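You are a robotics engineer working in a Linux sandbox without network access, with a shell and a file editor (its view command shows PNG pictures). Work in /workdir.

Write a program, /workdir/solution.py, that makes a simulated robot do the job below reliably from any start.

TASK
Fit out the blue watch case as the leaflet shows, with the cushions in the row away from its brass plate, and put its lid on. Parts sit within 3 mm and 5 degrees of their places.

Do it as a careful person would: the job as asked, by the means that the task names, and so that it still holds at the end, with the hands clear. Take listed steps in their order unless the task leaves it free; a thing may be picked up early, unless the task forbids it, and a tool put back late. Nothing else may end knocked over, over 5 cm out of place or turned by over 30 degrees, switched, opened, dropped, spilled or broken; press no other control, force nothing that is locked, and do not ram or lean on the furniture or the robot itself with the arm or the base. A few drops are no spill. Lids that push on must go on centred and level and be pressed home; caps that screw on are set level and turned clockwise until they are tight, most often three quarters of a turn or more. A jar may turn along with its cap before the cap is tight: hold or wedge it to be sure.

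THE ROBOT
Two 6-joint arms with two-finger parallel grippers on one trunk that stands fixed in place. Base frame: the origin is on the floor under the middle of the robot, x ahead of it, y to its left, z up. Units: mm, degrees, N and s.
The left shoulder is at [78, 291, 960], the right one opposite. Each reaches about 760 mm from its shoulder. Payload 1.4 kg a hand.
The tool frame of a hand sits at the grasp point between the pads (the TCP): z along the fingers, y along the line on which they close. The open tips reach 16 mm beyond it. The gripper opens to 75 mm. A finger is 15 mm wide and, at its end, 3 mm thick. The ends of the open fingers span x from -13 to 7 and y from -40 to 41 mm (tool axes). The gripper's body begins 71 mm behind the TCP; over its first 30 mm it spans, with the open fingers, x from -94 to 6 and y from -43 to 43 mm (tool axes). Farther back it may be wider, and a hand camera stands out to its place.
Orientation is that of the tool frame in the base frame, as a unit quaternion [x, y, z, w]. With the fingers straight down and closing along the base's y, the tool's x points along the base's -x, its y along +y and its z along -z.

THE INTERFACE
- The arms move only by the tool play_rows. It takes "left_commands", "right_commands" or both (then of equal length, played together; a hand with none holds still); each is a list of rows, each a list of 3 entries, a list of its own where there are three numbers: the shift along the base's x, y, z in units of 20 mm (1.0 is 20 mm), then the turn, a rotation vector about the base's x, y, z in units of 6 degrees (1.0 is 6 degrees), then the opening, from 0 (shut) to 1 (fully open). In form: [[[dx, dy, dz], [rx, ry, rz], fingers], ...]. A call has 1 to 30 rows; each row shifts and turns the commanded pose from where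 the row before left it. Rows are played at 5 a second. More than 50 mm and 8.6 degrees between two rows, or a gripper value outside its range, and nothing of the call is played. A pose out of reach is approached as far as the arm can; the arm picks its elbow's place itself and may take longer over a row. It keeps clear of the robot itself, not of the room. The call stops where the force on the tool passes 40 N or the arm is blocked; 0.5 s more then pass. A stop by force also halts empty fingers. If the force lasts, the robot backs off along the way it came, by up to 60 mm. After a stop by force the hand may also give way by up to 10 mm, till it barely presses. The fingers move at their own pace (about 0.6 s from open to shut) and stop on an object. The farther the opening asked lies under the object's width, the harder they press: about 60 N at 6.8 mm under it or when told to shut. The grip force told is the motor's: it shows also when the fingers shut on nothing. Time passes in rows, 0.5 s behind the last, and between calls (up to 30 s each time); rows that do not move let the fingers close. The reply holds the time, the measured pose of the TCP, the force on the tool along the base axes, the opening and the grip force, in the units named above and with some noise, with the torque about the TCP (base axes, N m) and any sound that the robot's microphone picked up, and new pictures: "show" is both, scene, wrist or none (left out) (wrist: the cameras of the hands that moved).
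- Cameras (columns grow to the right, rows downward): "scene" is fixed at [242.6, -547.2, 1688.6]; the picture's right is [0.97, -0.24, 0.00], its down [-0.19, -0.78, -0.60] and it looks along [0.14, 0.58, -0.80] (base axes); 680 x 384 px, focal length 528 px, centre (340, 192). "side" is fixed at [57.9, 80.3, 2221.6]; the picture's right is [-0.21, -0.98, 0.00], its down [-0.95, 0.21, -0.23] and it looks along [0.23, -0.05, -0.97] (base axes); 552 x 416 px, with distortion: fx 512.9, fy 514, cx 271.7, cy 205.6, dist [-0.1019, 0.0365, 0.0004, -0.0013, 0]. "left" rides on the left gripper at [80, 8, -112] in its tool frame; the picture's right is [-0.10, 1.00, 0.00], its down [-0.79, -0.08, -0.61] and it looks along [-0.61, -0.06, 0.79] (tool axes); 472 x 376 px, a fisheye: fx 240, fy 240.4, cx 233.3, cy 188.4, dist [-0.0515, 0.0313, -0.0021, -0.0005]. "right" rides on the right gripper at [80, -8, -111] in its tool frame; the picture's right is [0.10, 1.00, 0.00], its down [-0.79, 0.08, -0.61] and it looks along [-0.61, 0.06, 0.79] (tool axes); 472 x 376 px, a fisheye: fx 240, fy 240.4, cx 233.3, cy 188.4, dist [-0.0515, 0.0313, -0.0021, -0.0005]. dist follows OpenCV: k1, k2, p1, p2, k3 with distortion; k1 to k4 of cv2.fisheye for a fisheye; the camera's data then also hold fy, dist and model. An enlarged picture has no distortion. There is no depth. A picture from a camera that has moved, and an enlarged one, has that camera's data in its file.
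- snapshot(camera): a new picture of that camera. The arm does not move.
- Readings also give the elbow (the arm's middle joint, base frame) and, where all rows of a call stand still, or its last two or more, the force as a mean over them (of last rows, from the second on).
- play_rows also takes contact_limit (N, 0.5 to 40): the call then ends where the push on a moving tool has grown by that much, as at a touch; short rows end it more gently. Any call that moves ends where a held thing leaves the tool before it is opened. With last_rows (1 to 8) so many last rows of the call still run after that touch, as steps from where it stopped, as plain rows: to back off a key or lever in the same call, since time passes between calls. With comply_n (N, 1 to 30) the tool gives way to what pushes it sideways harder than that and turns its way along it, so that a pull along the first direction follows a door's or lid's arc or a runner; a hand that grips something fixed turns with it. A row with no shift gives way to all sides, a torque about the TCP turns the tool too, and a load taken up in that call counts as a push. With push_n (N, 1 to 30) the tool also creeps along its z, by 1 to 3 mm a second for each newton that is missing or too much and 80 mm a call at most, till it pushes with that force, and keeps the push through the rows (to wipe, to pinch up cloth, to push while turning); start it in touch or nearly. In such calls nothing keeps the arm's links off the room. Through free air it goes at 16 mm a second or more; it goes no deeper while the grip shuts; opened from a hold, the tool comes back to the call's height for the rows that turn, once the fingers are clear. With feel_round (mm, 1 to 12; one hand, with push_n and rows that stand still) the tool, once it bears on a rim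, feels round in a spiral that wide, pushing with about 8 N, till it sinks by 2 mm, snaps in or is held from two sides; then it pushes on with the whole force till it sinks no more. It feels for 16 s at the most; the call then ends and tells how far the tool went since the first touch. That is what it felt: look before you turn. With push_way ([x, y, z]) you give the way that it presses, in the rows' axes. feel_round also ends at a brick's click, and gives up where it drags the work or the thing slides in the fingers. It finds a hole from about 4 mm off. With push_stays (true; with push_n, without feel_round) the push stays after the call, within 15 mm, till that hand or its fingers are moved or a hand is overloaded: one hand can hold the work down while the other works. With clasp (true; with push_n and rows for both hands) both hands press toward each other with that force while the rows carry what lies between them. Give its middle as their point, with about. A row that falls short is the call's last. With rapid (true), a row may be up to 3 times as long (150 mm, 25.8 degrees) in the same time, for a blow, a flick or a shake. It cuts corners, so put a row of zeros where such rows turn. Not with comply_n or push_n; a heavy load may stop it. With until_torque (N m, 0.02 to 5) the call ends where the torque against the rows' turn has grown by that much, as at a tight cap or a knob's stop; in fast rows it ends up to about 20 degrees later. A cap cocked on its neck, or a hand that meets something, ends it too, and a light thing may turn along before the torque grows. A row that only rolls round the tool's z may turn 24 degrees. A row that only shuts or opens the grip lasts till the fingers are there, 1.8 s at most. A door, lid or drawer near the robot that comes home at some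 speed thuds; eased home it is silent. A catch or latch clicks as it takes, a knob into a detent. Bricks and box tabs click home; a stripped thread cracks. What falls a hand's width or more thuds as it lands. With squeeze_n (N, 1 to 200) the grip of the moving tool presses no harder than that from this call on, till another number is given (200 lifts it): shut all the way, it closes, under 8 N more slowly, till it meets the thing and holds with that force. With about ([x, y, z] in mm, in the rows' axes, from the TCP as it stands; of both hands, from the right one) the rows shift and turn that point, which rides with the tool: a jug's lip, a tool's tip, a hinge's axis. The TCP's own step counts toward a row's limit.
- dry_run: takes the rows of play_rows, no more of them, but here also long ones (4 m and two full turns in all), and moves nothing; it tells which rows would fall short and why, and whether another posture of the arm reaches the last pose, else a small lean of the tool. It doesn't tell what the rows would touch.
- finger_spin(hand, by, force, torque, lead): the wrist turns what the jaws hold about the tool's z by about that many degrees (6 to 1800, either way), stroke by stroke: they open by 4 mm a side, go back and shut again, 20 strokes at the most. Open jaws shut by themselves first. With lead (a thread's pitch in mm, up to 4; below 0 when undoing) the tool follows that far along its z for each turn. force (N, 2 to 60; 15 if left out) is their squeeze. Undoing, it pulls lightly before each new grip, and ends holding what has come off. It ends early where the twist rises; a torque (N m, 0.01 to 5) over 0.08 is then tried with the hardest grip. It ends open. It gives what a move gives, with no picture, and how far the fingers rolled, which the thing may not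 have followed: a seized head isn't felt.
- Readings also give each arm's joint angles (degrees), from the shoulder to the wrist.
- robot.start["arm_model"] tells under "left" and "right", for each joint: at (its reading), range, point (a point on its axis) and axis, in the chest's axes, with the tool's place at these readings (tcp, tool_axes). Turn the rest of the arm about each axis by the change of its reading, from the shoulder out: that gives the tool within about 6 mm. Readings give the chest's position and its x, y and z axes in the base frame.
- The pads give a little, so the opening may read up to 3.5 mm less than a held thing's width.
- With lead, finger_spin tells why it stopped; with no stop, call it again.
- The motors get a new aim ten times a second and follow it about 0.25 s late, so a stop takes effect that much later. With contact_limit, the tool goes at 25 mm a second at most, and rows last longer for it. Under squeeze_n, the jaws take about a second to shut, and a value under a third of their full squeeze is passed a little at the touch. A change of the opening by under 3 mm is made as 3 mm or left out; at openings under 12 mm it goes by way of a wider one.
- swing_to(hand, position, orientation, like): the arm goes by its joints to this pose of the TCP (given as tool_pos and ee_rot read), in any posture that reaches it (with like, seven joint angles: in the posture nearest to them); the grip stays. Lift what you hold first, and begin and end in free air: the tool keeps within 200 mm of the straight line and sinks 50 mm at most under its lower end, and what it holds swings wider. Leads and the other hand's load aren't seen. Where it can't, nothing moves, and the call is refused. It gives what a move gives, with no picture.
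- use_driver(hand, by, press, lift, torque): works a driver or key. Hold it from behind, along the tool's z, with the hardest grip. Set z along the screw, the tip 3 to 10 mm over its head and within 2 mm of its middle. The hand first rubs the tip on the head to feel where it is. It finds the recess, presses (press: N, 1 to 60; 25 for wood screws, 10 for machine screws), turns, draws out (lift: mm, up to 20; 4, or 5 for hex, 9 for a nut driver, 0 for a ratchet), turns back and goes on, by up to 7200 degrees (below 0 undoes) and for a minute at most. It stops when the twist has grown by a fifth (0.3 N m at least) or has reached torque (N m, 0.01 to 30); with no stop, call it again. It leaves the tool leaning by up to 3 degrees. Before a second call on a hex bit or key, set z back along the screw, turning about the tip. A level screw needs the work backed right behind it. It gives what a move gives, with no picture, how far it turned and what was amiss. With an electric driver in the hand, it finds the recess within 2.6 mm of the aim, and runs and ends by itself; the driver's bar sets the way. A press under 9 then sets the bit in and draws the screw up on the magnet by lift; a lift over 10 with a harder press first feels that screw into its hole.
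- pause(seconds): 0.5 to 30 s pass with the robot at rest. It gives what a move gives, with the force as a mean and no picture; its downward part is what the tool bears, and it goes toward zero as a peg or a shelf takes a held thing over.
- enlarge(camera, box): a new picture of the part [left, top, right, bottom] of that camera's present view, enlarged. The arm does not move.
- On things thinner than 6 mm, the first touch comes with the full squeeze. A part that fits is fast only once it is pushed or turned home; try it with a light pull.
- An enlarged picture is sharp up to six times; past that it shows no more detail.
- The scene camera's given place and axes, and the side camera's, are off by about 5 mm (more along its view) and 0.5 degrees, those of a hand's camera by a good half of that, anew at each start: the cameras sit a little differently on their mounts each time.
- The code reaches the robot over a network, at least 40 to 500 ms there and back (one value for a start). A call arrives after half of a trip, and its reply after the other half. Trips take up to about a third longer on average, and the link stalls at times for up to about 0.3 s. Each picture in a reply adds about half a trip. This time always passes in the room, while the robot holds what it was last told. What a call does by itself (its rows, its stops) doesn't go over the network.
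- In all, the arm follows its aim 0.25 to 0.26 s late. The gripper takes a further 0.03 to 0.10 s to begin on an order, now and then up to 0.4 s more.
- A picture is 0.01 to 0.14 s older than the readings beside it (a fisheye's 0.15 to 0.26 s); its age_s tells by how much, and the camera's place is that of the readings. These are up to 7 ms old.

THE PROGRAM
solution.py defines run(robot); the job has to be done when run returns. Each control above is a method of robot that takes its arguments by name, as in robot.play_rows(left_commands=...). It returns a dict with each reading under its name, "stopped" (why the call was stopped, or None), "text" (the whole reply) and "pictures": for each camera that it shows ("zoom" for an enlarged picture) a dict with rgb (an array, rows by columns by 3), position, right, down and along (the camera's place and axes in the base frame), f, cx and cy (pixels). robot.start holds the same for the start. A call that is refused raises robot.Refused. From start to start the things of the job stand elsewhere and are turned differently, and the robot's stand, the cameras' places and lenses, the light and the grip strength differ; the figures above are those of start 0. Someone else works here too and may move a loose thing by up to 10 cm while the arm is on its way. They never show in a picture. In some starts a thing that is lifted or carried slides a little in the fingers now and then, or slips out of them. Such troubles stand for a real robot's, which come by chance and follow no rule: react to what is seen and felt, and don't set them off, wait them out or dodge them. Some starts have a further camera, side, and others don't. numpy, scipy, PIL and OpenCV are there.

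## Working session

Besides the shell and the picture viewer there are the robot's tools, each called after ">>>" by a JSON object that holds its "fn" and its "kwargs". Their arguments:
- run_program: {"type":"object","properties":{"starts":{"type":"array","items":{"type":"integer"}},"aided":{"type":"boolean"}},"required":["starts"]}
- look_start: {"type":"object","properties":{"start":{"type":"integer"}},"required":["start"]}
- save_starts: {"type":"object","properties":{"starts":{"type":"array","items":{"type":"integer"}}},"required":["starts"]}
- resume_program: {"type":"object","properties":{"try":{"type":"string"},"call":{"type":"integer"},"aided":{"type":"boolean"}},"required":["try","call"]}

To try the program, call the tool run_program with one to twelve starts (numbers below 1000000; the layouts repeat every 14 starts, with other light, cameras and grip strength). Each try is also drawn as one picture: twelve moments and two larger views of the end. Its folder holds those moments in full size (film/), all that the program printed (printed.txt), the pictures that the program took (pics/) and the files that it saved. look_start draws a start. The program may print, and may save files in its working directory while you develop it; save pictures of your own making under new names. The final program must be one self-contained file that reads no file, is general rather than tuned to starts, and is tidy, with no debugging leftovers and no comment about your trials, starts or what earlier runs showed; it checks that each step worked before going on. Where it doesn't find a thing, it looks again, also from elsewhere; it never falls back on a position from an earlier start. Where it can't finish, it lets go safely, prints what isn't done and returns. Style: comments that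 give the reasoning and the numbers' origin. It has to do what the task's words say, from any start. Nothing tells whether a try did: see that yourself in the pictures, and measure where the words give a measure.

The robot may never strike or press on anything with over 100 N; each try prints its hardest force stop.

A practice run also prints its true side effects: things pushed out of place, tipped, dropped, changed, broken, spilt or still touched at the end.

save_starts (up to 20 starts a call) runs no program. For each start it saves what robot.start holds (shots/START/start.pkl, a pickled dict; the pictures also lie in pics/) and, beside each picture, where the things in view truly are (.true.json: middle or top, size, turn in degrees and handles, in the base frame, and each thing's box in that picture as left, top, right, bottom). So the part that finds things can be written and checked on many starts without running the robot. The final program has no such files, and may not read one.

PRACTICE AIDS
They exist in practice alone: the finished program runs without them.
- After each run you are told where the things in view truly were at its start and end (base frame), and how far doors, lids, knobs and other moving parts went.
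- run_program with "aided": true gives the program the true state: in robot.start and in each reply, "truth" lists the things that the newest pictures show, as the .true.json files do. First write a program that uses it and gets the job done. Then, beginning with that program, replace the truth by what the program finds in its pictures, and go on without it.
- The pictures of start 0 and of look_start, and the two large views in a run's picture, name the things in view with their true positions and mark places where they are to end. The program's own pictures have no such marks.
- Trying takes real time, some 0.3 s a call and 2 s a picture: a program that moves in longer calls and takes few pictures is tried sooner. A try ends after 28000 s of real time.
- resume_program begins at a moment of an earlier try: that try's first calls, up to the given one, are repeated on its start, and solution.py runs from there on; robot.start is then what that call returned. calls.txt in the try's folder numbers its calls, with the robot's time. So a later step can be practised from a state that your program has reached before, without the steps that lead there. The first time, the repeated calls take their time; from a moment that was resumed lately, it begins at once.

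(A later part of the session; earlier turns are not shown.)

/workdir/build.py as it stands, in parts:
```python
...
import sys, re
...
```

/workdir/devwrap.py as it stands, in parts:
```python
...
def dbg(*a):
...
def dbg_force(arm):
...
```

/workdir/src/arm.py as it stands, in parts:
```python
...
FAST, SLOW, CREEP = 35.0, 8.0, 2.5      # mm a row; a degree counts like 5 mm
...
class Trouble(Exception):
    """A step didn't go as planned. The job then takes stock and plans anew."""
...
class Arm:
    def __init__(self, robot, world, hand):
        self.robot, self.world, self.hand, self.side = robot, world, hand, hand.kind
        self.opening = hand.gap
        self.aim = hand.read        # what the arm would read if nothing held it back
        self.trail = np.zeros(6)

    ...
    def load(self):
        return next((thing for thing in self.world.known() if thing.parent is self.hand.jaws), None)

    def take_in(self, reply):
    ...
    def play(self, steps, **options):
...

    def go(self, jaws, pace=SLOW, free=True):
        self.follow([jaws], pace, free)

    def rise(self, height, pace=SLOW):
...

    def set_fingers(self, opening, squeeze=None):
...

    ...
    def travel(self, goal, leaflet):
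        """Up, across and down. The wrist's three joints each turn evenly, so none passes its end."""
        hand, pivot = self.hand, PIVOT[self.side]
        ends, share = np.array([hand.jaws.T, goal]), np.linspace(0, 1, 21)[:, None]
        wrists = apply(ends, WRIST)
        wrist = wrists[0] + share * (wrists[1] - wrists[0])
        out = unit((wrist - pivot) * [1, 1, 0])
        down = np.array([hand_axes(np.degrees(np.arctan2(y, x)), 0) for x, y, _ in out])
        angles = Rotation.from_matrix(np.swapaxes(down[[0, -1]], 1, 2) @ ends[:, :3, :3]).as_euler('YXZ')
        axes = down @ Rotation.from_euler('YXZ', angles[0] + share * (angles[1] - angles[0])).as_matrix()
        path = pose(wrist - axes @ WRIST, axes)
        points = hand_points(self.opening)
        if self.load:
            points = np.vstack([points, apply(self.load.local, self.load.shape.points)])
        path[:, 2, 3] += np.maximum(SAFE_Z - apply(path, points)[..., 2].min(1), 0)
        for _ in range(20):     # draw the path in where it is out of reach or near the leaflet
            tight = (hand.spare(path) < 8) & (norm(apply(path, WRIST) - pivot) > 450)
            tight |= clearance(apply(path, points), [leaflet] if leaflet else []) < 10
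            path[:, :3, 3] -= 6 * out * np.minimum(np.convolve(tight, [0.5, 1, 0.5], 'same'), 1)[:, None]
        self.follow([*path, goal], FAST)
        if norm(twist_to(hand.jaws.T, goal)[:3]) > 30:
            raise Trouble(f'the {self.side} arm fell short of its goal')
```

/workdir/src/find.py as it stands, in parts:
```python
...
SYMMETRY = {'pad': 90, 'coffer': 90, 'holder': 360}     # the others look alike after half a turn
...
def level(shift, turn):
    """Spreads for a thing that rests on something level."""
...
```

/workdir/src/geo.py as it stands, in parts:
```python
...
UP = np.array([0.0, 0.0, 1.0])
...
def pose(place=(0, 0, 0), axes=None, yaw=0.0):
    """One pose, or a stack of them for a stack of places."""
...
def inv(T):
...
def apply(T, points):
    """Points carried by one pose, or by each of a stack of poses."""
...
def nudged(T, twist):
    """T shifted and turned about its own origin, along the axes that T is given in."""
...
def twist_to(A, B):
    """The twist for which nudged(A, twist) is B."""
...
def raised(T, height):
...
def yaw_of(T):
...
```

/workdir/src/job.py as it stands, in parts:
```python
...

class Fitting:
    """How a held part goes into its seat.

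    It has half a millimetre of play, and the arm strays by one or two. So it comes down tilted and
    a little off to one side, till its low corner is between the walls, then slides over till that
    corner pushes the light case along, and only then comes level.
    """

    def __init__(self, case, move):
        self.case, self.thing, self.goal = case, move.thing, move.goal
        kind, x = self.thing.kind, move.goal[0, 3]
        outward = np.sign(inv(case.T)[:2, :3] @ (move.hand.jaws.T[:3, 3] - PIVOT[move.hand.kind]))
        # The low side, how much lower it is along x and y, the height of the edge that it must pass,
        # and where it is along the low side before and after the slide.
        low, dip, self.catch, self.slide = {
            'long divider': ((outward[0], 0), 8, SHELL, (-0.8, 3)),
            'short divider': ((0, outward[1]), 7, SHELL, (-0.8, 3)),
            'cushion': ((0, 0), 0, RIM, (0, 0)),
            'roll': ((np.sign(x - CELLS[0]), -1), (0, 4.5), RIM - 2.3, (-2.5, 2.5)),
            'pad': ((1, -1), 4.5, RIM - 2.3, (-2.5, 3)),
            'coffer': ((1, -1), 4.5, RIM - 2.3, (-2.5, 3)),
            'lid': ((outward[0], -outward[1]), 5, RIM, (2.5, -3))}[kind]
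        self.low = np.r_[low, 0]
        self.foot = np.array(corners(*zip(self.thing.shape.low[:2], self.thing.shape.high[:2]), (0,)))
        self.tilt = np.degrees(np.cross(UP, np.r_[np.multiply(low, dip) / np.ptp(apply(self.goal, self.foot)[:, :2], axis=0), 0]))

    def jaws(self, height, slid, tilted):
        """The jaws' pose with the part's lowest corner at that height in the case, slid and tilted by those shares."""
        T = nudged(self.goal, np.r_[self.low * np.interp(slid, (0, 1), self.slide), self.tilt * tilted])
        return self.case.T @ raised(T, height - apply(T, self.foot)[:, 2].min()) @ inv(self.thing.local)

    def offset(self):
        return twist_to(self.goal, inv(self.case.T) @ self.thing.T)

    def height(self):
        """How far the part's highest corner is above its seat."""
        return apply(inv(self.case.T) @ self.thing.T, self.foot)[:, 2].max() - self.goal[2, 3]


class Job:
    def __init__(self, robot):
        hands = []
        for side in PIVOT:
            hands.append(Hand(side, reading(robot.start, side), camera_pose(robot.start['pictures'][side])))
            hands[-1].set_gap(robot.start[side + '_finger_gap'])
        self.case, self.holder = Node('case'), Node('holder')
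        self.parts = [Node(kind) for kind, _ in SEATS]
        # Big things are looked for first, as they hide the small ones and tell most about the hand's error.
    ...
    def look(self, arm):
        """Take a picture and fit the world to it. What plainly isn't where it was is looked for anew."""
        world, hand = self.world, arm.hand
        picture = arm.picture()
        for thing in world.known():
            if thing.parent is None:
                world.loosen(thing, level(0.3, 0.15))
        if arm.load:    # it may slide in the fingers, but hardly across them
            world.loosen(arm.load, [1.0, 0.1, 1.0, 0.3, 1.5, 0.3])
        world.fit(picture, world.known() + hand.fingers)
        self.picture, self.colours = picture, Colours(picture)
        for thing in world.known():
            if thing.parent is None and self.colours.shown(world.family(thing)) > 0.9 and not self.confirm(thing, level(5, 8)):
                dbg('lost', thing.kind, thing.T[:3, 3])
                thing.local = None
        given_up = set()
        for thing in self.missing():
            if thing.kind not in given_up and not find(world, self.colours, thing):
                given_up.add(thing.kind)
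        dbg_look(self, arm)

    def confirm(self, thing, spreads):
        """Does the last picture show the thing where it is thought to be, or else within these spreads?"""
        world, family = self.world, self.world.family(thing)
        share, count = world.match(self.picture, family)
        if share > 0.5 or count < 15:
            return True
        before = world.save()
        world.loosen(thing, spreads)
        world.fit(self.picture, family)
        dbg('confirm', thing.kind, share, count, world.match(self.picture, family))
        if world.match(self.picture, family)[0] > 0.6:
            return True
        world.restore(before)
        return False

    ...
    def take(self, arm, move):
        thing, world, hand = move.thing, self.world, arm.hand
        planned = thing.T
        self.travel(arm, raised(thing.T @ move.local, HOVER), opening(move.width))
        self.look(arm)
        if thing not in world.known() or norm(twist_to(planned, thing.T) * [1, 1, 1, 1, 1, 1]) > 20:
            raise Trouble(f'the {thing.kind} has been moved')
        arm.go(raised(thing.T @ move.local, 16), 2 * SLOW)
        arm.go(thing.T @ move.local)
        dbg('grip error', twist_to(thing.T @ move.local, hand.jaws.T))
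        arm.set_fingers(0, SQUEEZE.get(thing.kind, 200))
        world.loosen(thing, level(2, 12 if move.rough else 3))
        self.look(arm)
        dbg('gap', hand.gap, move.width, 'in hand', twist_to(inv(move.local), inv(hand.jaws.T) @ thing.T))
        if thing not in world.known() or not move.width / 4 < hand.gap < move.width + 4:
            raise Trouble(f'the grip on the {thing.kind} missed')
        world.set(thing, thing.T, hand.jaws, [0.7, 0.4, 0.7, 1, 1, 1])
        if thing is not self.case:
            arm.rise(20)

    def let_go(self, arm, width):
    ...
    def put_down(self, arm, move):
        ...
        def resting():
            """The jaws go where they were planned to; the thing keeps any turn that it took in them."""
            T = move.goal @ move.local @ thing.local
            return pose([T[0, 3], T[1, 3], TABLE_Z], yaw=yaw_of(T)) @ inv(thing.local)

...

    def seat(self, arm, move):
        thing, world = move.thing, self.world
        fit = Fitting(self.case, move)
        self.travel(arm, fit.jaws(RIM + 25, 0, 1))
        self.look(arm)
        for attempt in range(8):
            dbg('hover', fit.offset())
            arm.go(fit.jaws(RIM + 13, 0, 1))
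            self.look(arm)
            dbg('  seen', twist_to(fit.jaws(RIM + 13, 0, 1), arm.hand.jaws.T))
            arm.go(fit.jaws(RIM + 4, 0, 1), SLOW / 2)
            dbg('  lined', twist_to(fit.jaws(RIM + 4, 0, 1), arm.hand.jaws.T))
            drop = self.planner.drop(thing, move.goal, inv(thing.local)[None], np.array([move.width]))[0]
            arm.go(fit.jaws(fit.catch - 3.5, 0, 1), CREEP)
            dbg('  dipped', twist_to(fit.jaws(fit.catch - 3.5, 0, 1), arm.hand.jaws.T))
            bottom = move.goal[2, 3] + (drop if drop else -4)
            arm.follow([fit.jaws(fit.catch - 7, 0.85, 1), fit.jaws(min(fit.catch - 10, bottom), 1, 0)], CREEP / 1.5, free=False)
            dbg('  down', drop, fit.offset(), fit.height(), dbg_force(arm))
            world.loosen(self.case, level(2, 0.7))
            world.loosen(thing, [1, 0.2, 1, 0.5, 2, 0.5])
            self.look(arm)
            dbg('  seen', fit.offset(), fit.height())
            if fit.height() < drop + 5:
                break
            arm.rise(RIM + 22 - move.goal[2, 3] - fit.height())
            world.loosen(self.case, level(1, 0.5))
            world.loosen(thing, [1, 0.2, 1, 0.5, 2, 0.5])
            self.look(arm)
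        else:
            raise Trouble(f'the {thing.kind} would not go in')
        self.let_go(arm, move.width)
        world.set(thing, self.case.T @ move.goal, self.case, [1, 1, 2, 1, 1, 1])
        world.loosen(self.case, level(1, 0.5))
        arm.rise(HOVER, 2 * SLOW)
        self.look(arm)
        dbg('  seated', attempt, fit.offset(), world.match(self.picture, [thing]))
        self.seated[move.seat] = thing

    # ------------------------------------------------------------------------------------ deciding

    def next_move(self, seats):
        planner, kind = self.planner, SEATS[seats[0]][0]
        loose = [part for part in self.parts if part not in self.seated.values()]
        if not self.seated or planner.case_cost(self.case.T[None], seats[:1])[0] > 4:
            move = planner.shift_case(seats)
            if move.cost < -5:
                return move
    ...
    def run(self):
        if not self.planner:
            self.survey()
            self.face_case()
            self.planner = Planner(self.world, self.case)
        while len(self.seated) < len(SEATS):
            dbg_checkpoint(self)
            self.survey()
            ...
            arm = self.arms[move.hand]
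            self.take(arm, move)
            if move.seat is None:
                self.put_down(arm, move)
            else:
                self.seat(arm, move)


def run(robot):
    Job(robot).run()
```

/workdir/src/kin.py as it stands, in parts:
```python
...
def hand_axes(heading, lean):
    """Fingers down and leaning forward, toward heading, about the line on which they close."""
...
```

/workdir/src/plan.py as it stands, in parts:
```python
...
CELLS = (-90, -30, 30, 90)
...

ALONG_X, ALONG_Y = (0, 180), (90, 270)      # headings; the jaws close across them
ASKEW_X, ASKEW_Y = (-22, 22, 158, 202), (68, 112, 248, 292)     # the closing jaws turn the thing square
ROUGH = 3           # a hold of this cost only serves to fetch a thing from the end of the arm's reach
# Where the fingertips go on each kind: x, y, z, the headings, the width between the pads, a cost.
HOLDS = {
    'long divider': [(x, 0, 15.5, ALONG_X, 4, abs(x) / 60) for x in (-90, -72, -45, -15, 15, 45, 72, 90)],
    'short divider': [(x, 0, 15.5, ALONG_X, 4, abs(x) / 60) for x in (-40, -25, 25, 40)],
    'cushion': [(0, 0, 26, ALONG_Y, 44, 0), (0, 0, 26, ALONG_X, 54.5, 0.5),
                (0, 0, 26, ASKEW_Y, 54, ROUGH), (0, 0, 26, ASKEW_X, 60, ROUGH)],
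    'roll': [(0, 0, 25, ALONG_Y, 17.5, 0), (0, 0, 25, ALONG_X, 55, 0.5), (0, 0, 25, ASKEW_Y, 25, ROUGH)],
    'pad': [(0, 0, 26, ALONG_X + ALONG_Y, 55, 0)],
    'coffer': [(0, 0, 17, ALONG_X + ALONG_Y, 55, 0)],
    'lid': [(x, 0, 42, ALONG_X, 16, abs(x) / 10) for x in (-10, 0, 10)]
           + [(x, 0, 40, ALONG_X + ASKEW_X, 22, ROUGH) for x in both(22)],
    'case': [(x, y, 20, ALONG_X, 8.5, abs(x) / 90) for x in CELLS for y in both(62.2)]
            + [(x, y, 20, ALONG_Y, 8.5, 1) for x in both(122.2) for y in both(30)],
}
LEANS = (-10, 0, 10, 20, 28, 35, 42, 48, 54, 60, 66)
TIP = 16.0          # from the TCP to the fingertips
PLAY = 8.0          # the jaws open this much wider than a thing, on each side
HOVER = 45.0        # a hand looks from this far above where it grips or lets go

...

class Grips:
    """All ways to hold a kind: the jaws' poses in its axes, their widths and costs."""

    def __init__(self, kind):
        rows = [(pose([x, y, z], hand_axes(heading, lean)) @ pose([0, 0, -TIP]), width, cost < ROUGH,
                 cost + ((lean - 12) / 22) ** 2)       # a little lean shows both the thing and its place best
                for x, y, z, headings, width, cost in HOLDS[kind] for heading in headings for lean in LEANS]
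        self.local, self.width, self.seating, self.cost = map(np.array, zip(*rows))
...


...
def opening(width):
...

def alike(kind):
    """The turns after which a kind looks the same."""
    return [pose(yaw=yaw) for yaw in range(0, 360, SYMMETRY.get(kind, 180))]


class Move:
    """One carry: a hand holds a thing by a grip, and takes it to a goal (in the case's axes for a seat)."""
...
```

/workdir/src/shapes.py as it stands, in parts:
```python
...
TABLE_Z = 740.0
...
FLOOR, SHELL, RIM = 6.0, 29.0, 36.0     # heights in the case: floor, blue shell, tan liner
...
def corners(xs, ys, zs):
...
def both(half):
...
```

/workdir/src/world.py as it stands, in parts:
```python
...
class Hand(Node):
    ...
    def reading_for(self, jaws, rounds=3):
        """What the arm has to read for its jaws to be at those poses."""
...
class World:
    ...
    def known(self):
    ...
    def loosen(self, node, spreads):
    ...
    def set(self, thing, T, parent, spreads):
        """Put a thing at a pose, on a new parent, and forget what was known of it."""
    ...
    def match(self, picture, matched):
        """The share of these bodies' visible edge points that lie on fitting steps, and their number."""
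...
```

View /workdir/v/m1.png

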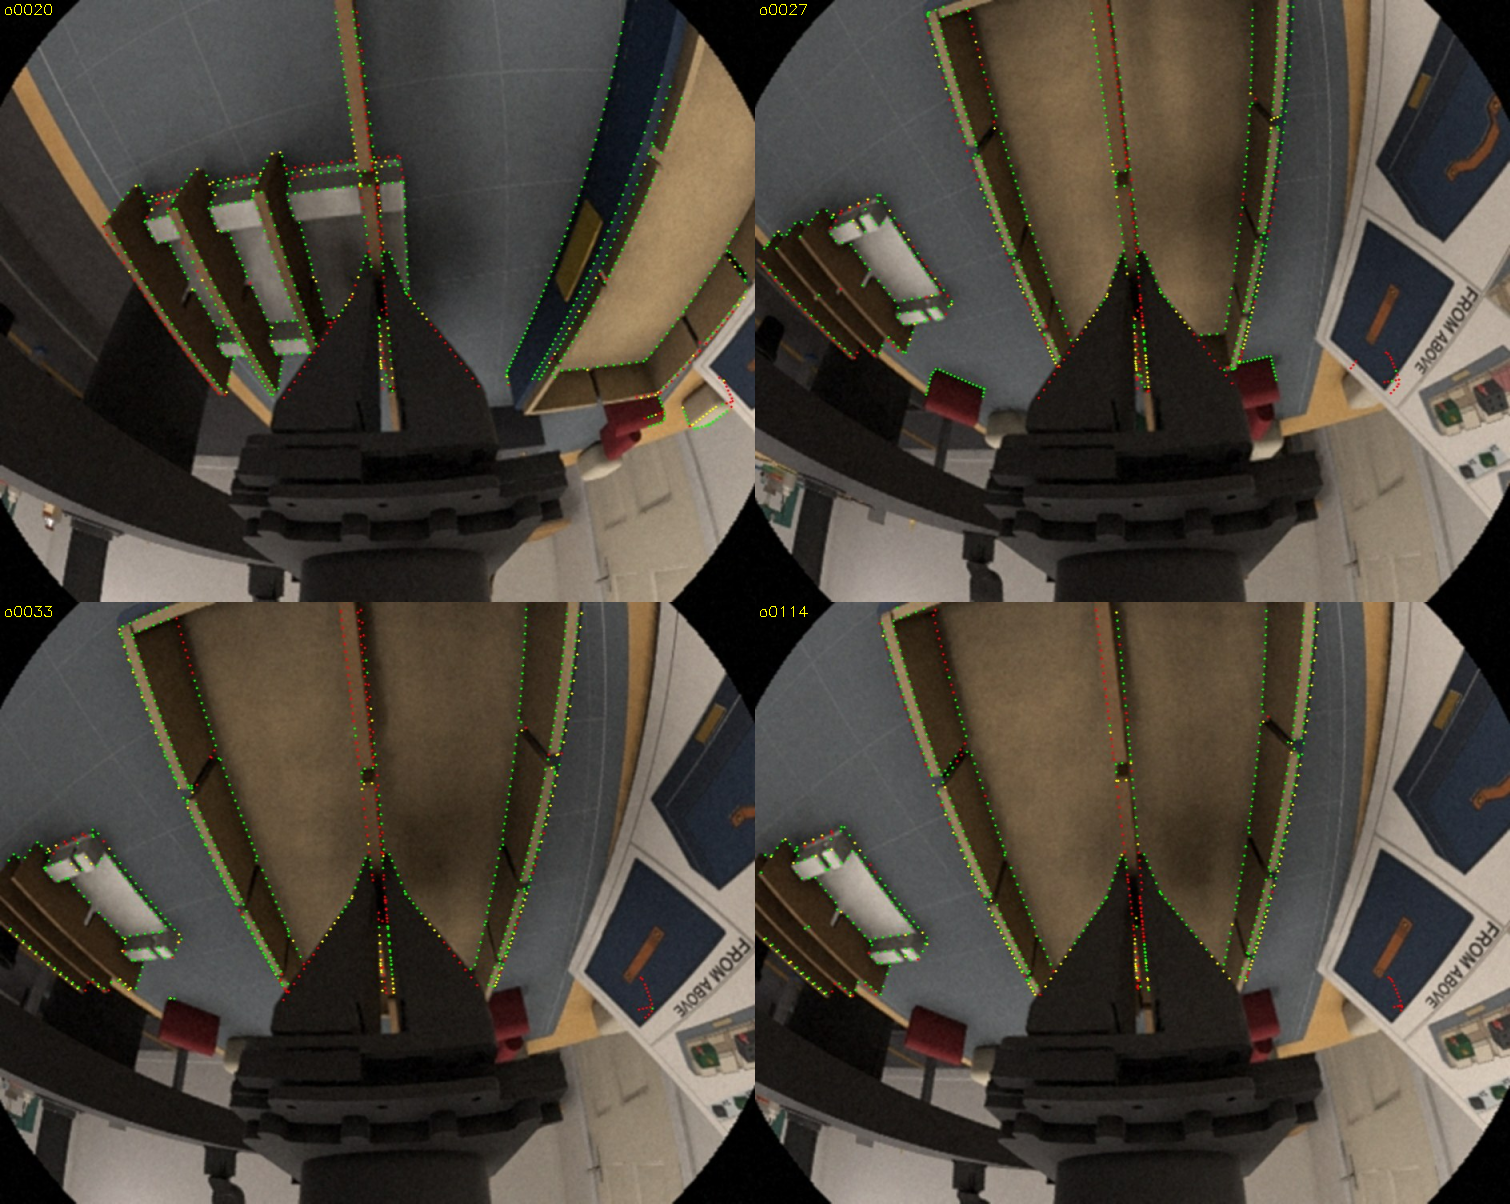

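```bash
cd /workdir && cp -r src src_012 && python3 - <<'EOF'
import re
p=open('src/plan.py').read()
a=p.index("ALONG_X, ALONG_Y ="); b=p.index("LEANS = (")
p=p[:a]+'''ROUGH = 3           # a hold of this cost only serves to fetch a thing from the end of the arm's reach
# Where the fingertips go on each kind: x, y, z, the headings, the width between the pads, a cost. The
# jaws close across the heading and turn a thing square if that is askew. At heading 0 the camera
# is on the side of -x. Each hold also serves after the turns that leave the thing alike.
HOLDS = {
    'long divider': [(x, 0, z, (0,), 4, abs(x + 22) / 50) for x, z in
                     ((-90, 9), (-75, 9), (-45, 15.5), (-20, 9), (15, 9), (45, 15.5), (75, 9))],
    'short divider': [(x, 0, z, (0,), 4, abs(x - 22) / 80 + z / 30) for x, z in ((-40, 15.5), (-21, 9), (21, 9), (26, 15.5), (40, 15.5))],
    'cushion': [(0, 0, 26, (90,), 44, 0), (0, 0, 26, (0,), 54.5, 0.5),
                (0, 0, 26, (68, 112), 54, ROUGH), (0, 0, 26, both(22), 60, ROUGH)],
    'roll': [(0, 0, 25, (90,), 17.5, 0), (0, 0, 25, (0,), 55, 0.5), (0, 0, 25, (68, 112), 25, ROUGH)],
    'pad': [(0, 0, 26, (0,), 55, 0)],
    'coffer': [(0, 0, 17, (0,), 55, 0)],
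    'lid': [(x, 0, 42, (0,), 16, abs(x) / 10) for x in (-10, 0, 10)]
           + [(x, 0, 40, (-22, 0, 22), 22, ROUGH) for x in both(22)],
    'case': [(x, y, 20, (0,), 8.5, abs(x) / 90) for x in CELLS for y in both(62.2)]
            + [(x, y, 20, (90,), 8.5, 1) for x in both(122.2) for y in both(30)],
}
'''+p[b:]
p=p.replace('''def alike(kind):
    """The turns after which a kind looks the same."""
    return [pose(yaw=yaw) for yaw in range(0, 360, SYMMETRY.get(kind, 180))]


''','')
p=p.replace('''class Grips:''','''def alike(kind):
    """The turns after which a kind looks the same."""
    return [pose(yaw=yaw) for yaw in range(0, 360, SYMMETRY.get(kind, 180))]


class Grips:''')
p=p.replace('''        rows = [(pose([x, y, z], hand_axes(heading, lean)) @ pose([0, 0, -TIP]), width, cost < ROUGH,
                 cost + ((lean - 12) / 22) ** 2)       # a little lean shows both the thing and its place best
                for x, y, z, headings, width, cost in HOLDS[kind] for heading in headings for lean in LEANS]''',
'''        rows = [(turn @ pose([x, y, z], hand_axes(heading, lean)) @ pose([0, 0, -TIP]), width, cost < ROUGH,
                 cost + ((lean - 12) / 22) ** 2)       # a little lean shows both the thing and its place best
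                for x, y, z, headings, width, cost in HOLDS[kind]
                for turn in alike(kind) for heading in headings for lean in LEANS]''')
open('src/plan.py','w').write(p)

a=open('src/arm.py').read()
a=a.replace("        self.opening = hand.gap\n","        self.opening = 75.0\n")
a=a.replace('''        return next((thing for thing in self.world.known() if thing.parent is self.hand.jaws), None)
''','''        return next((thing for thing in self.world.known() if thing.parent is self.hand), None)

    def jaws_for(self, T):
        """Where the jaws are when their load is at T."""
        return T @ inv(self.load.local) @ self.hand.jaws.local
''')
a=a.replace('''    def go(self, jaws''','''    def trace(self, jaws):
        """One row for each pose, counted from the last aim, so that a push that has built up is kept."""
        aims = [self.aim, *self.hand.reading_for(np.array(jaws))]
        self.aim = aims[-1]
        self.play([twist_to(a, b) for a, b in zip(aims, aims[1:])])

    def go(self, jaws''')
a=a.replace("apply(self.load.local, self.load.shape.points)","apply(inv(hand.jaws.T) @ self.load.T, self.load.shape.points)")
open('src/arm.py','w').write(a)

j=open('src/job.py').read()
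s=j.index("class Fitting:"); e=j.index("class Job:")
j=j[:s]+'''class Fitting:
    """How a held part goes into its seat.

    It has half a millimetre of play, and the arm strays by one or two. So it comes down tilted and
    a little off to one side, till its low corner is between the walls, then slides over till that
    corner bears on them, and only then comes level. All the while it sways, to find the slots.
    """

    def __init__(self, case, arm, goal):
        self.case, self.arm, self.thing, self.goal = case, arm, arm.load, goal
        kind, x = self.thing.kind, goal[0, 3]
        near = np.sign(apply(inv(case.T) @ arm.hand.T, [50, 0, 0]) - apply(inv(case.T), arm.hand.T[:3, 3]))[:2]
        slotted = [(40, 0, 1), (24, 0, 1), (22, 3, 1), (14, 3, 0.6), (9, 3, 0.2), (3, 2, 0)]
        boxed = [(40, -2.5, 1), (29, -2.5, 1), (29, 3, 1), (25, 3, 0)]
        # The low side and how much lower it is along x and y; then the stages: the low corner's
        # height, how far the part has slid toward that corner, and the share of the tilt.
        low, dip, self.stages = {
            'long divider': ((near[0], 0), 14, slotted),
            'short divider': ((0, near[1]), 14, slotted),
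            'cushion': ((0, 0), 0, [(40, 0, 0), (25, 0, 0)]),
            'roll': ((np.sign(x - CELLS[0]), -1), (0, 7), boxed),
            'pad': ((1, -1), 6, boxed),
            'coffer': ((1, -1), 6, boxed),
            'lid': ((near[0], -1), (7, 5), [(40, 2.5, 1), (31, 2.5, 1), (31, -3, 1), (25, -3, 0)])}[kind]
        self.low = np.r_[low, 0]
        self.foot = np.array(corners(*zip(self.thing.shape.low[:2], self.thing.shape.high[:2]), (0,)))
        size = np.ptp(apply(goal, self.foot), axis=0)[:2]
        self.tilt = np.degrees(np.cross(UP, np.r_[np.multiply(low, dip) / size, 0]))
        self.corner = np.r_[low * size / 2, 0]
        self.length = size.max()

    def target(self, height, slid, tilted, aside=0.0, swung=0.0):
        """The part's pose in the case at a stage, shifted aside or swung about its low corner by so many mm."""
        turn = UP * swung / self.length
        shift = self.low * slid + np.cross(UP, self.low) * aside - np.cross(turn, self.corner)
        T = nudged(self.goal, np.r_[shift, self.tilt * tilted + np.degrees(turn)])
        return raised(T, height - apply(T, self.foot)[:, 2].min())

    def jaws(self, *stage):
        return self.arm.jaws_for(self.case.T @ self.target(*stage))

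    def offset(self):
        return twist_to(self.goal, inv(self.case.T) @ self.thing.T)

    def lag(self, stage):
        """How far a corner of the part has stayed above a stage."""
        return (apply(inv(self.case.T) @ self.thing.T, self.foot) - apply(self.target(*stage), self.foot))[:, 2].max()

    def sway(self, start, end, aside, swung, cycles):
        """From stage to stage, at twelve rows a cycle, which is well under the pace at which the arm swings."""
        shares = np.linspace(0, 1, int(12 * cycles) + 1)[1:]
        waves = np.sin(2 * np.pi * cycles * shares)
        self.arm.trace([self.jaws(*(start + share * (end - start)), wave * aside, wave * swung)
                        for share, wave in zip(shares, waves)])

    def enter(self, bottom):
        """Go through the stages down to that height. Tells whether the part came along."""
        stages, slotted = np.array(self.stages, float), 'divider' in self.thing.kind
        if bottom < stages[-1, 0]:
            stages = np.vstack([stages, [bottom, *stages[-1, 1:]]])
        self.arm.go(self.jaws(*stages[0]), SLOW / 2)
        dbg('  lined', twist_to(self.jaws(*stages[0]), self.arm.hand.jaws.T))
        self.arm.aim, at = self.arm.hand.read, stages[0]
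        for index in range(1, len(stages)):
            for retry in range(4):
                end = stages[index].copy()
                entering = index == 1
                if slotted:
                    self.sway(at, end, 2.5 * entering, 3 * (index == 3 or retry > 0) * (not entering), 2 if index in (1, 3) and not retry else 1 if retry else 0.5)
                else:
                    self.sway(at, end, 0, 1.5 * (retry > 0), 1)
                at = end
                dbg('  stage', index, retry, end, 'lag', self.lag(end), twist_to(self.target(*end), inv(self.case.T) @ self.thing.T), dbg_force(self.arm))
                if self.lag(end) < 3 or end[0] < self.goal[2, 3] and self.lag(end) < 3 + self.goal[2, 3] - end[0]:
                    break
                stages[index:, 1] += 2.2 * np.sign(stages[2, 1] - stages[1, 1]) * (-1 if entering else 1)
            else:
                return False
        return True


'''+j[e:]
j=j.replace('''        if arm.load:    # it may slide in the fingers, but hardly across them
            world.loosen(arm.load, [1.0, 0.1, 1.0, 0.3, 1.5, 0.3])''','''        if arm.load:    # it may slide in the fingers, but hardly across them
            world.loosen(arm.load, np.array([0.8, 0.1, 0.8, 0.2, 1.0, 0.2]) * (0.2 if 'divider' in arm.load.kind else 1))''')
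j=j.replace("        world.set(thing, thing.T, hand.jaws, [0.7, 0.4, 0.7, 1, 1, 1])","        world.set(thing, thing.T, hand, [0.5, 0.15, 0.5, 0.2, 0.3, 0.15])")
j=j.replace('''            T = move.goal @ move.local @ thing.local
            return pose([T[0, 3], T[1, 3], TABLE_Z], yaw=yaw_of(T)) @ inv(thing.local)''','''            T = move.goal @ move.local @ inv(arm.hand.jaws.T) @ thing.T
            return arm.jaws_for(pose([T[0, 3], T[1, 3], TABLE_Z], yaw=yaw_of(T)))''')
s=j.index("    def seat(self"); e=j.index("    # ------------------------------------------------------------------------------------ deciding")
j=j[:s]+'''    def seat(self, arm, move):
        thing, world = move.thing, self.world
        self.travel(arm, arm.jaws_for(self.case.T @ raised(move.goal, RIM + 28 - move.goal[2, 3])))
        self.look(arm)
        fit = Fitting(self.case, arm, move.goal)
        for attempt in range(6):
            dbg('hover', fit.offset())
            arm.go(fit.jaws(RIM + 13, *fit.stages[0][1:]))
            self.look(arm)
            dbg('  seen', twist_to(fit.jaws(RIM + 13, *fit.stages[0][1:]), arm.hand.jaws.T), 'in hand', twist_to(inv(move.local), inv(arm.hand.jaws.T) @ thing.T))
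            drop = self.planner.drop(thing, move.goal, (inv(thing.T) @ arm.hand.jaws.T)[None], np.array([move.width]))[0]
            entered = fit.enter(move.goal[2, 3] + (drop if drop else -3))
            world.loosen(self.case, level(2, 0.7))
            self.look(arm)
            dbg('  down', entered, drop, fit.offset())
            if entered:
                break
            arm.go(fit.jaws(RIM + 22, *fit.stages[0][1:]), free=False)
            world.loosen(self.case, level(1, 0.5))
            self.look(arm)
        else:
            raise Trouble(f'the {thing.kind} would not go in')
        self.let_go(arm, move.width)
        world.set(thing, self.case.T @ move.goal, self.case, [1, 1, 2, 1, 1, 1])
        world.loosen(self.case, level(1, 0.5))
        arm.rise(HOVER, 2 * SLOW)
        self.look(arm)
        dbg('  seated', attempt, fit.offset(), world.match(self.picture, [thing]))
        self.seated[move.seat] = thing

'''+j[e:]
open('src/job.py','w').write(j)
EOF
cat t14.py; timeout 500 python3 t14.py "[0,4,11]" 2>&1 | tail -70
```

```text
from dv import *
def lean(m): return round(np.degrees(np.arccos(-m.local[2,2])))
for s in eval(sys.argv[1]):
    st=pickle.load(open(f'shots/{s}/start.pkl','rb')); H=mkhands(st); tr=truth(s); W=World(H,[Node(k) for k,_ in tr]); t0=time.time()
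    for n,(k,T) in zip(W.things,tr): W.set(n,T,None,level(1,1))
    case=[n for n in W.things if n.kind=='case'][0]; P=Planner(W,case); seat=0; out=[]; shifts=0
    for it in range(40):
        if seat==len(SEATS): break
        things=[n for n in W.things if n.kind==SEATS[seat][0] and n.parent is not case]
        m=P.to_seat(things,seat)
        if (it==0 or P.case_cost(case.T[None],[seat])[0]>4) and shifts<4:
            c=P.shift_case(list(range(seat,len(SEATS))))
            if c.cost<-2:
                out.append(f'CASE {c.hand.kind[0]}{lean(c)} {twist_to(case.T,c.goal)[[0,1,5]].round()} {c.cost:.0f}'); W.set(case,c.goal,None,level(1,1)); shifts+=1; continue
        if not np.isfinite(m.cost):
            mm=P.make_room(things[0],[n for n in W.things if n.kind in('cushion','roll','pad','coffer') and n.parent is None and n is not things[0]])
            if mm: m=cheapest(mm); out.append('room')
        if not np.isfinite(m.cost): out.append('FAIL '+SEATS[seat][0]); seat+=1; continue
        if m.seat is None: W.set(m.thing,m.goal,None,level(1,1)); out.append(f'({m.hand.kind[0]}{lean(m)}:{m.cost:.0f})')
        else:
            d=P.drop(m.thing,m.goal,m.local[None],np.array([m.width]))[0]
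            W.set(m.thing,case.T@m.goal,case,level(1,1)); out.append(f'{m.thing.kind[:2]}-{m.hand.kind[0]}{lean(m)}:{m.cost:.0f}/{d:.0f}'); seat+=1
    print(s,round(time.time()-t0),' '.join(out),flush=True)
0 11 lo-l20:0/0 sh-l20:0/0 sh-l20:0/0 sh-l20:1/0 cu-l20:0/0 cu-l35:1/0 (r20:3) cu-l28:1/0 (r48:5) cu-l28:1/0 (r10:3) ro-l10:1/7 (r10:3) ro-l10:1/5 (r10:5) ro-l10:2/16 pa-l20:1/7 co-l20:2/16 li-l28:1/0
4 9 lo-l10:0/0 sh-l20:0/0 sh-l10:0/0 sh-l20:0/0 cu-l20:0/0 cu-l42:2/0 (r28:3) cu-l20:0/0 (r54:9) cu-l20:0/0 ro-l10:1/7 ro-l35:2/7 (r35:5) ro-l10:2/16 pa-l10:1/6 co-l20:2/16 li-l10:0/0
11 15 CASE r28 [-52.  16.  -8.] -52 lo-r35:2/0 CASE r20 [-28. -18.  -6.] -9 CASE r28 [-10.  -9.   1.] -5 sh-l35:5/0 sh-l42:3/0 sh-l28:2/0 (r0:7) cu-l54:4/4 (r10:5) cu-l48:3/1 (r28:4) cu-l42:2/0 (r42:4) cu-r28:1/0 ro-l42:3/10 ro-l42:3/8 ro-l42:4/19 pa-l35:2/9 co-r0:2/14 (l60:11) li-r35:1/0
```

```bash
cd /workdir && python3 - <<'EOF'
j=open('src/job.py').read()
j=j.replace('''            self.take(arm, move)
            if move.seat is None:''','''            try:
                self.take(arm, move)
            except Trouble as trouble:
                dbg('TROUBLE', trouble)
                arm.set_fingers(opening(move.width))
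                arm.rise(HOVER)
                continue
            if move.seat is None:''')
j=j.replace("        if share > 0.5 or count < 15:","        if share > 0.45 or count < 15:").replace("        if world.match(self.picture, family)[0] > 0.6:","        if world.match(self.picture, family)[0] > 0.5:")
open('src/job.py','w').write(j)
EOF
python3 build.py dev
```

```text
1559 lines
```

>>> {"fn": "run_program", "kwargs": {"starts": [0,4,5,9]}}

```text
start 0: the program ran to its end; ended at 348 s after 190 calls; force stops 0; side effects: case cushion2 is still touched; picture: runs/013_start0/film.png
truly, at the start (base frame, mm): watch case middle [537.0, 152.0, 758.0], turned -92.0 degrees; long divider middle [389.0, 127.0, 762.0], turned -108.0 degrees; short divider middle [359.0, 137.0, 762.0], turned -108.0 degrees; short divider middle [328.0, 147.0, 762.0], turned -108.0 degrees; short divider middle [298.0, 158.0, 762.0], turned -108.0 degrees; watch cushion middle [699.0, -119.0, 761.0], turned 28.0 degrees; watch cushion middle [298.0, 22.0, 761.0], turned 45.0 degrees; watch cushion middle [530.0, -23.0, 761.0], turned -89.0 degrees; watch cushion middle [568.0, -117.0, 761.0], turned -81.0 degrees; ring roll middle [479.0, -125.0, 760.0], turned -59.0 degrees; ring roll middle [365.0, -213.0, 760.0], turned 131.0 degrees; ring roll middle [532.0, -224.0, 760.0], turned 67.0 degrees; cufflink pad middle [379.0, -123.0, 760.0], turned -129.0 degrees; stud coffer middle [292.0, -139.0, 761.0], turned -87.0 degrees; case lid middle [423.0, 452.0, 767.0], turned -151.0 degrees; divider holder middle [344.0, 142.0, 749.0], turned -108.0 degrees
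truly, at the end (base frame, mm): watch case middle [536.0, 152.0, 758.0], turned -92.0 degrees; long divider middle [537.0, 152.0, 760.0], turned -92.0 degrees; short divider middle [539.0, 212.0, 760.0], turned -2.0 degrees; short divider middle [537.0, 152.0, 760.0], turned -2.0 degrees; short divider middle [534.0, 92.0, 760.0], turned -2.0 degrees; watch cushion middle [699.0, -119.0, 761.0], turned 28.0 degrees; watch cushion middle [571.0, 241.0, 767.0], turned 87.0 degrees; watch cushion middle [532.0, -24.0, 761.0], turned -90.0 degrees; watch cushion middle [568.0, -117.0, 761.0], turned -81.0 degrees; ring roll middle [479.0, -125.0, 760.0], turned -59.0 degrees; ring roll middle [365.0, -213.0, 760.0], turned 131.0 degrees; ring roll middle [532.0, -224.0, 760.0], turned 67.0 degrees; cufflink pad middle [379.0, -123.0, 760.0], turned -129.0 degrees; stud coffer middle [292.0, -139.0, 761.0], turned -87.0 degrees; case lid middle [423.0, 452.0, 767.0], turned -151.0 degrees; divider holder middle [344.0, 142.0, 749.0], turned -109.0 degrees
Traceback (most recent call last):
  File "solution.py", line 1552, in run
    job.run()
    ~~~~~~~^^
  File "solution.py", line 1470, in run
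    self.take(arm, move)
    ~~~~~~~~~^^^^^^^^^^^
  File "solution.py", line 1380, in take
    dbg('gap', hand.gap, move.width, 'in hand', twist_to(inv(move.local), inv(hand.jaws.T) @ thing.T))
                                                                          ~~~~~~~~~~~~~~~~~^~~~~~~~~
ValueError: matmul: Input operand 1 does not have enough dimensions (has 0, gufunc core with signature (n?,k),(k,m?)->(n?,m?) requires 1)

start 4: the program ran to its end; ended at 305 s after 159 calls; force stops 0; side effects: case cushion0 is still touched; picture: runs/013_start4/film.png
truly, at the start (base frame, mm): watch case middle [521.0, 208.0, 758.0], turned -101.0 degrees; long divider middle [367.0, 223.0, 762.0], turned -96.0 degrees; short divider middle [335.0, 226.0, 762.0], turned -96.0 degrees; short divider middle [303.0, 230.0, 762.0], turned -96.0 degrees; short divider middle [272.0, 233.0, 762.0], turned -96.0 degrees; watch cushion middle [472.0, -166.0, 761.0], turned 14.0 degrees; watch cushion middle [308.0, -23.0, 761.0], turned 1.0 degrees; watch cushion middle [580.0, -147.0, 761.0], turned -15.0 degrees; watch cushion middle [702.0, -46.0, 761.0], turned 158.0 degrees; ring roll middle [295.0, 68.0, 760.0], turned -151.0 degrees; ring roll middle [565.0, 13.0, 760.0], turned 92.0 degrees; ring roll middle [578.0, -59.0, 760.0], turned -11.0 degrees; cufflink pad middle [431.0, 17.0, 760.0], turned -13.0 degrees; stud coffer middle [432.0, -73.0, 761.0], turned -74.0 degrees; case lid middle [450.0, 498.0, 767.0], turned 151.0 degrees; divider holder middle [319.0, 228.0, 749.0], turned -96.0 degrees
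truly, at the end (base frame, mm): watch case middle [520.0, 210.0, 758.0], turned -102.0 degrees; long divider middle [521.0, 210.0, 760.0], turned -102.0 degrees; short divider middle [533.0, 268.0, 760.0], turned -12.0 degrees; short divider middle [521.0, 209.0, 760.0], turned -12.0 degrees; short divider middle [508.0, 151.0, 760.0], turned -12.0 degrees; watch cushion middle [473.0, -166.0, 761.0], turned 14.0 degrees; watch cushion middle [568.0, 291.0, 767.0], turned 78.0 degrees; watch cushion middle [580.0, -147.0, 761.0], turned -15.0 degrees; watch cushion middle [702.0, -46.0, 761.0], turned 158.0 degrees; ring roll middle [295.0, 68.0, 760.0], turned -151.0 degrees; ring roll middle [565.0, 13.0, 760.0], turned 92.0 degrees; ring roll middle [578.0, -59.0, 760.0], turned -11.0 degrees; cufflink pad middle [431.0, 17.0, 760.0], turned -13.0 degrees; stud coffer middle [432.0, -73.0, 761.0], turned -74.0 degrees; case lid middle [450.0, 498.0, 767.0], turned 151.0 degrees; divider holder middle [319.0, 228.0, 749.0], turned -96.0 degrees
Traceback (most recent call last):
  File "solution.py", line 1552, in run
    job.run()
    ~~~~~~~^^
  File "solution.py", line 1470, in run
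    self.take(arm, move)
    ~~~~~~~~~^^^^^^^^^^^
  File "solution.py", line 1380, in take
    dbg('gap', hand.gap, move.width, 'in hand', twist_to(inv(move.local), inv(hand.jaws.T) @ thing.T))
                                                                          ~~~~~~~~~~~~~~~~~^~~~~~~~~
ValueError: matmul: Input operand 1 does not have enough dimensions (has 0, gufunc core with signature (n?,k),(k,m?)->(n?,m?) requires 1)

start 5: the program ran to its end; ended at 238 s after 123 calls; force stops 0; side effects: case long is still touched; picture: runs/013_start5/film.png
truly, at the start (base frame, mm): watch case middle [593.0, 111.0, 758.0], turned -90.0 degrees; long divider middle [483.0, 108.0, 762.0], turned -96.0 degrees; short divider middle [451.0, 112.0, 762.0], turned -96.0 degrees; short divider middle [419.0, 115.0, 762.0], turned -96.0 degrees; short divider middle [387.0, 118.0, 762.0], turned -96.0 degrees; watch cushion middle [546.0, -63.0, 761.0], turned -9.0 degrees; watch cushion middle [463.0, -127.0, 761.0], turned -143.0 degrees; watch cushion middle [675.0, -96.0, 761.0], turned 152.0 degrees; watch cushion middle [673.0, -191.0, 761.0], turned 176.0 degrees; ring roll middle [410.0, -247.0, 760.0], turned -41.0 degrees; ring roll middle [535.0, -138.0, 760.0], turned -13.0 degrees; ring roll middle [651.0, -269.0, 760.0], turned -65.0 degrees; cufflink pad middle [413.0, -40.0, 760.0], turned -153.0 degrees; stud coffer middle [491.0, -230.0, 761.0], turned 148.0 degrees; case lid middle [541.0, 408.0, 767.0], turned 29.0 degrees; divider holder middle [435.0, 113.0, 749.0], turned -96.0 degrees
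truly, at the end (base frame, mm): watch case middle [581.0, 123.0, 758.0], turned -87.0 degrees; long divider middle [582.0, 123.0, 817.0], turned -88.0 degrees; short divider middle [451.0, 112.0, 762.0], turned -96.0 degrees; short divider middle [419.0, 115.0, 762.0], turned -96.0 degrees; short divider middle [387.0, 118.0, 762.0], turned -96.0 degrees; watch cushion middle [546.0, -63.0, 761.0], turned -9.0 degrees; watch cushion middle [463.0, -127.0, 761.0], turned -143.0 degrees; watch cushion middle [675.0, -96.0, 761.0], turned 152.0 degrees; watch cushion middle [673.0, -191.0, 761.0], turned 176.0 degrees; ring roll middle [410.0, -247.0, 760.0], turned -41.0 degrees; ring roll middle [535.0, -138.0, 760.0], turned -13.0 degrees; ring roll middle [651.0, -269.0, 760.0], turned -65.0 degrees; cufflink pad middle [413.0, -40.0, 760.0], turned -153.0 degrees; stud coffer middle [491.0, -230.0, 761.0], turned 148.0 degrees; case lid middle [541.0, 408.0, 767.0], turned 29.0 degrees; divider holder middle [435.0, 113.0, 749.0], turned -96.0 degrees
Traceback (most recent call last):
  File "solution.py", line 1552, in run
    job.run()
    ~~~~~~~^^
  File "solution.py", line 1479, in run
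    self.seat(arm, move)
    ~~~~~~~~~^^^^^^^^^^^
  File "solution.py", line 1433, in seat
    raise Trouble(f'the {thing.kind} would not go in')
<run_path>.Trouble: the long divider would not go in

start 9: the program ran to its end; ended at 524 s after 255 calls; force stops 0; side effects: case short2 is still touched; picture: runs/013_start9/film.png
truly, at the start (base frame, mm): watch case middle [569.0, 21.0, 758.0], turned -94.0 degrees; long divider middle [423.0, 56.0, 762.0], turned -103.0 degrees; short divider middle [392.0, 63.0, 762.0], turned -103.0 degrees; short divider middle [361.0, 71.0, 762.0], turned -103.0 degrees; short divider middle [329.0, 78.0, 762.0], turned -103.0 degrees; watch cushion middle [479.0, -155.0, 761.0], turned -82.0 degrees; watch cushion middle [370.0, -341.0, 761.0], turned 172.0 degrees; watch cushion middle [621.0, -164.0, 761.0], turned 144.0 degrees; watch cushion middle [568.0, -253.0, 761.0], turned -85.0 degrees; ring roll middle [375.0, -182.0, 760.0], turned -78.0 degrees; ring roll middle [564.0, -346.0, 760.0], turned -30.0 degrees; ring roll middle [664.0, -342.0, 760.0], turned 129.0 degrees; cufflink pad middle [336.0, -96.0, 760.0], turned 18.0 degrees; stud coffer middle [370.0, -247.0, 761.0], turned -14.0 degrees; case lid middle [485.0, 311.0, 767.0], turned 21.0 degrees; divider holder middle [376.0, 67.0, 749.0], turned -103.0 degrees
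truly, at the end (base frame, mm): watch case middle [500.0, 22.0, 758.0], turned -105.0 degrees; long divider middle [501.0, 22.0, 760.0], turned -105.0 degrees; short divider middle [516.0, 80.0, 760.0], turned -15.0 degrees; short divider middle [500.0, 22.0, 760.0], turned -15.0 degrees; short divider middle [480.0, -35.0, 815.0], turned 166.0 degrees; watch cushion middle [479.0, -155.0, 761.0], turned -82.0 degrees; watch cushion middle [370.0, -341.0, 761.0], turned 172.0 degrees; watch cushion middle [621.0, -164.0, 761.0], turned 144.0 degrees; watch cushion middle [568.0, -253.0, 761.0], turned -85.0 degrees; ring roll middle [375.0, -182.0, 760.0], turned -78.0 degrees; ring roll middle [564.0, -346.0, 760.0], turned -30.0 degrees; ring roll middle [664.0, -342.0, 760.0], turned 129.0 degrees; cufflink pad middle [336.0, -96.0, 760.0], turned 18.0 degrees; stud coffer middle [370.0, -247.0, 761.0], turned -14.0 degrees; case lid middle [485.0, 311.0, 767.0], turned 21.0 degrees; divider holder middle [372.0, 68.0, 749.0], turned -103.0 degrees
Traceback (most recent call last):
  File "solution.py", line 1552, in run
    job.run()
    ~~~~~~~^^
  File "solution.py", line 1479, in run
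    self.seat(arm, move)
    ~~~~~~~~~^^^^^^^^^^^
  File "solution.py", line 1433, in seat
    raise Trouble(f'the {thing.kind} would not go in')
<run_path>.Trouble: the short divider would not go in
```

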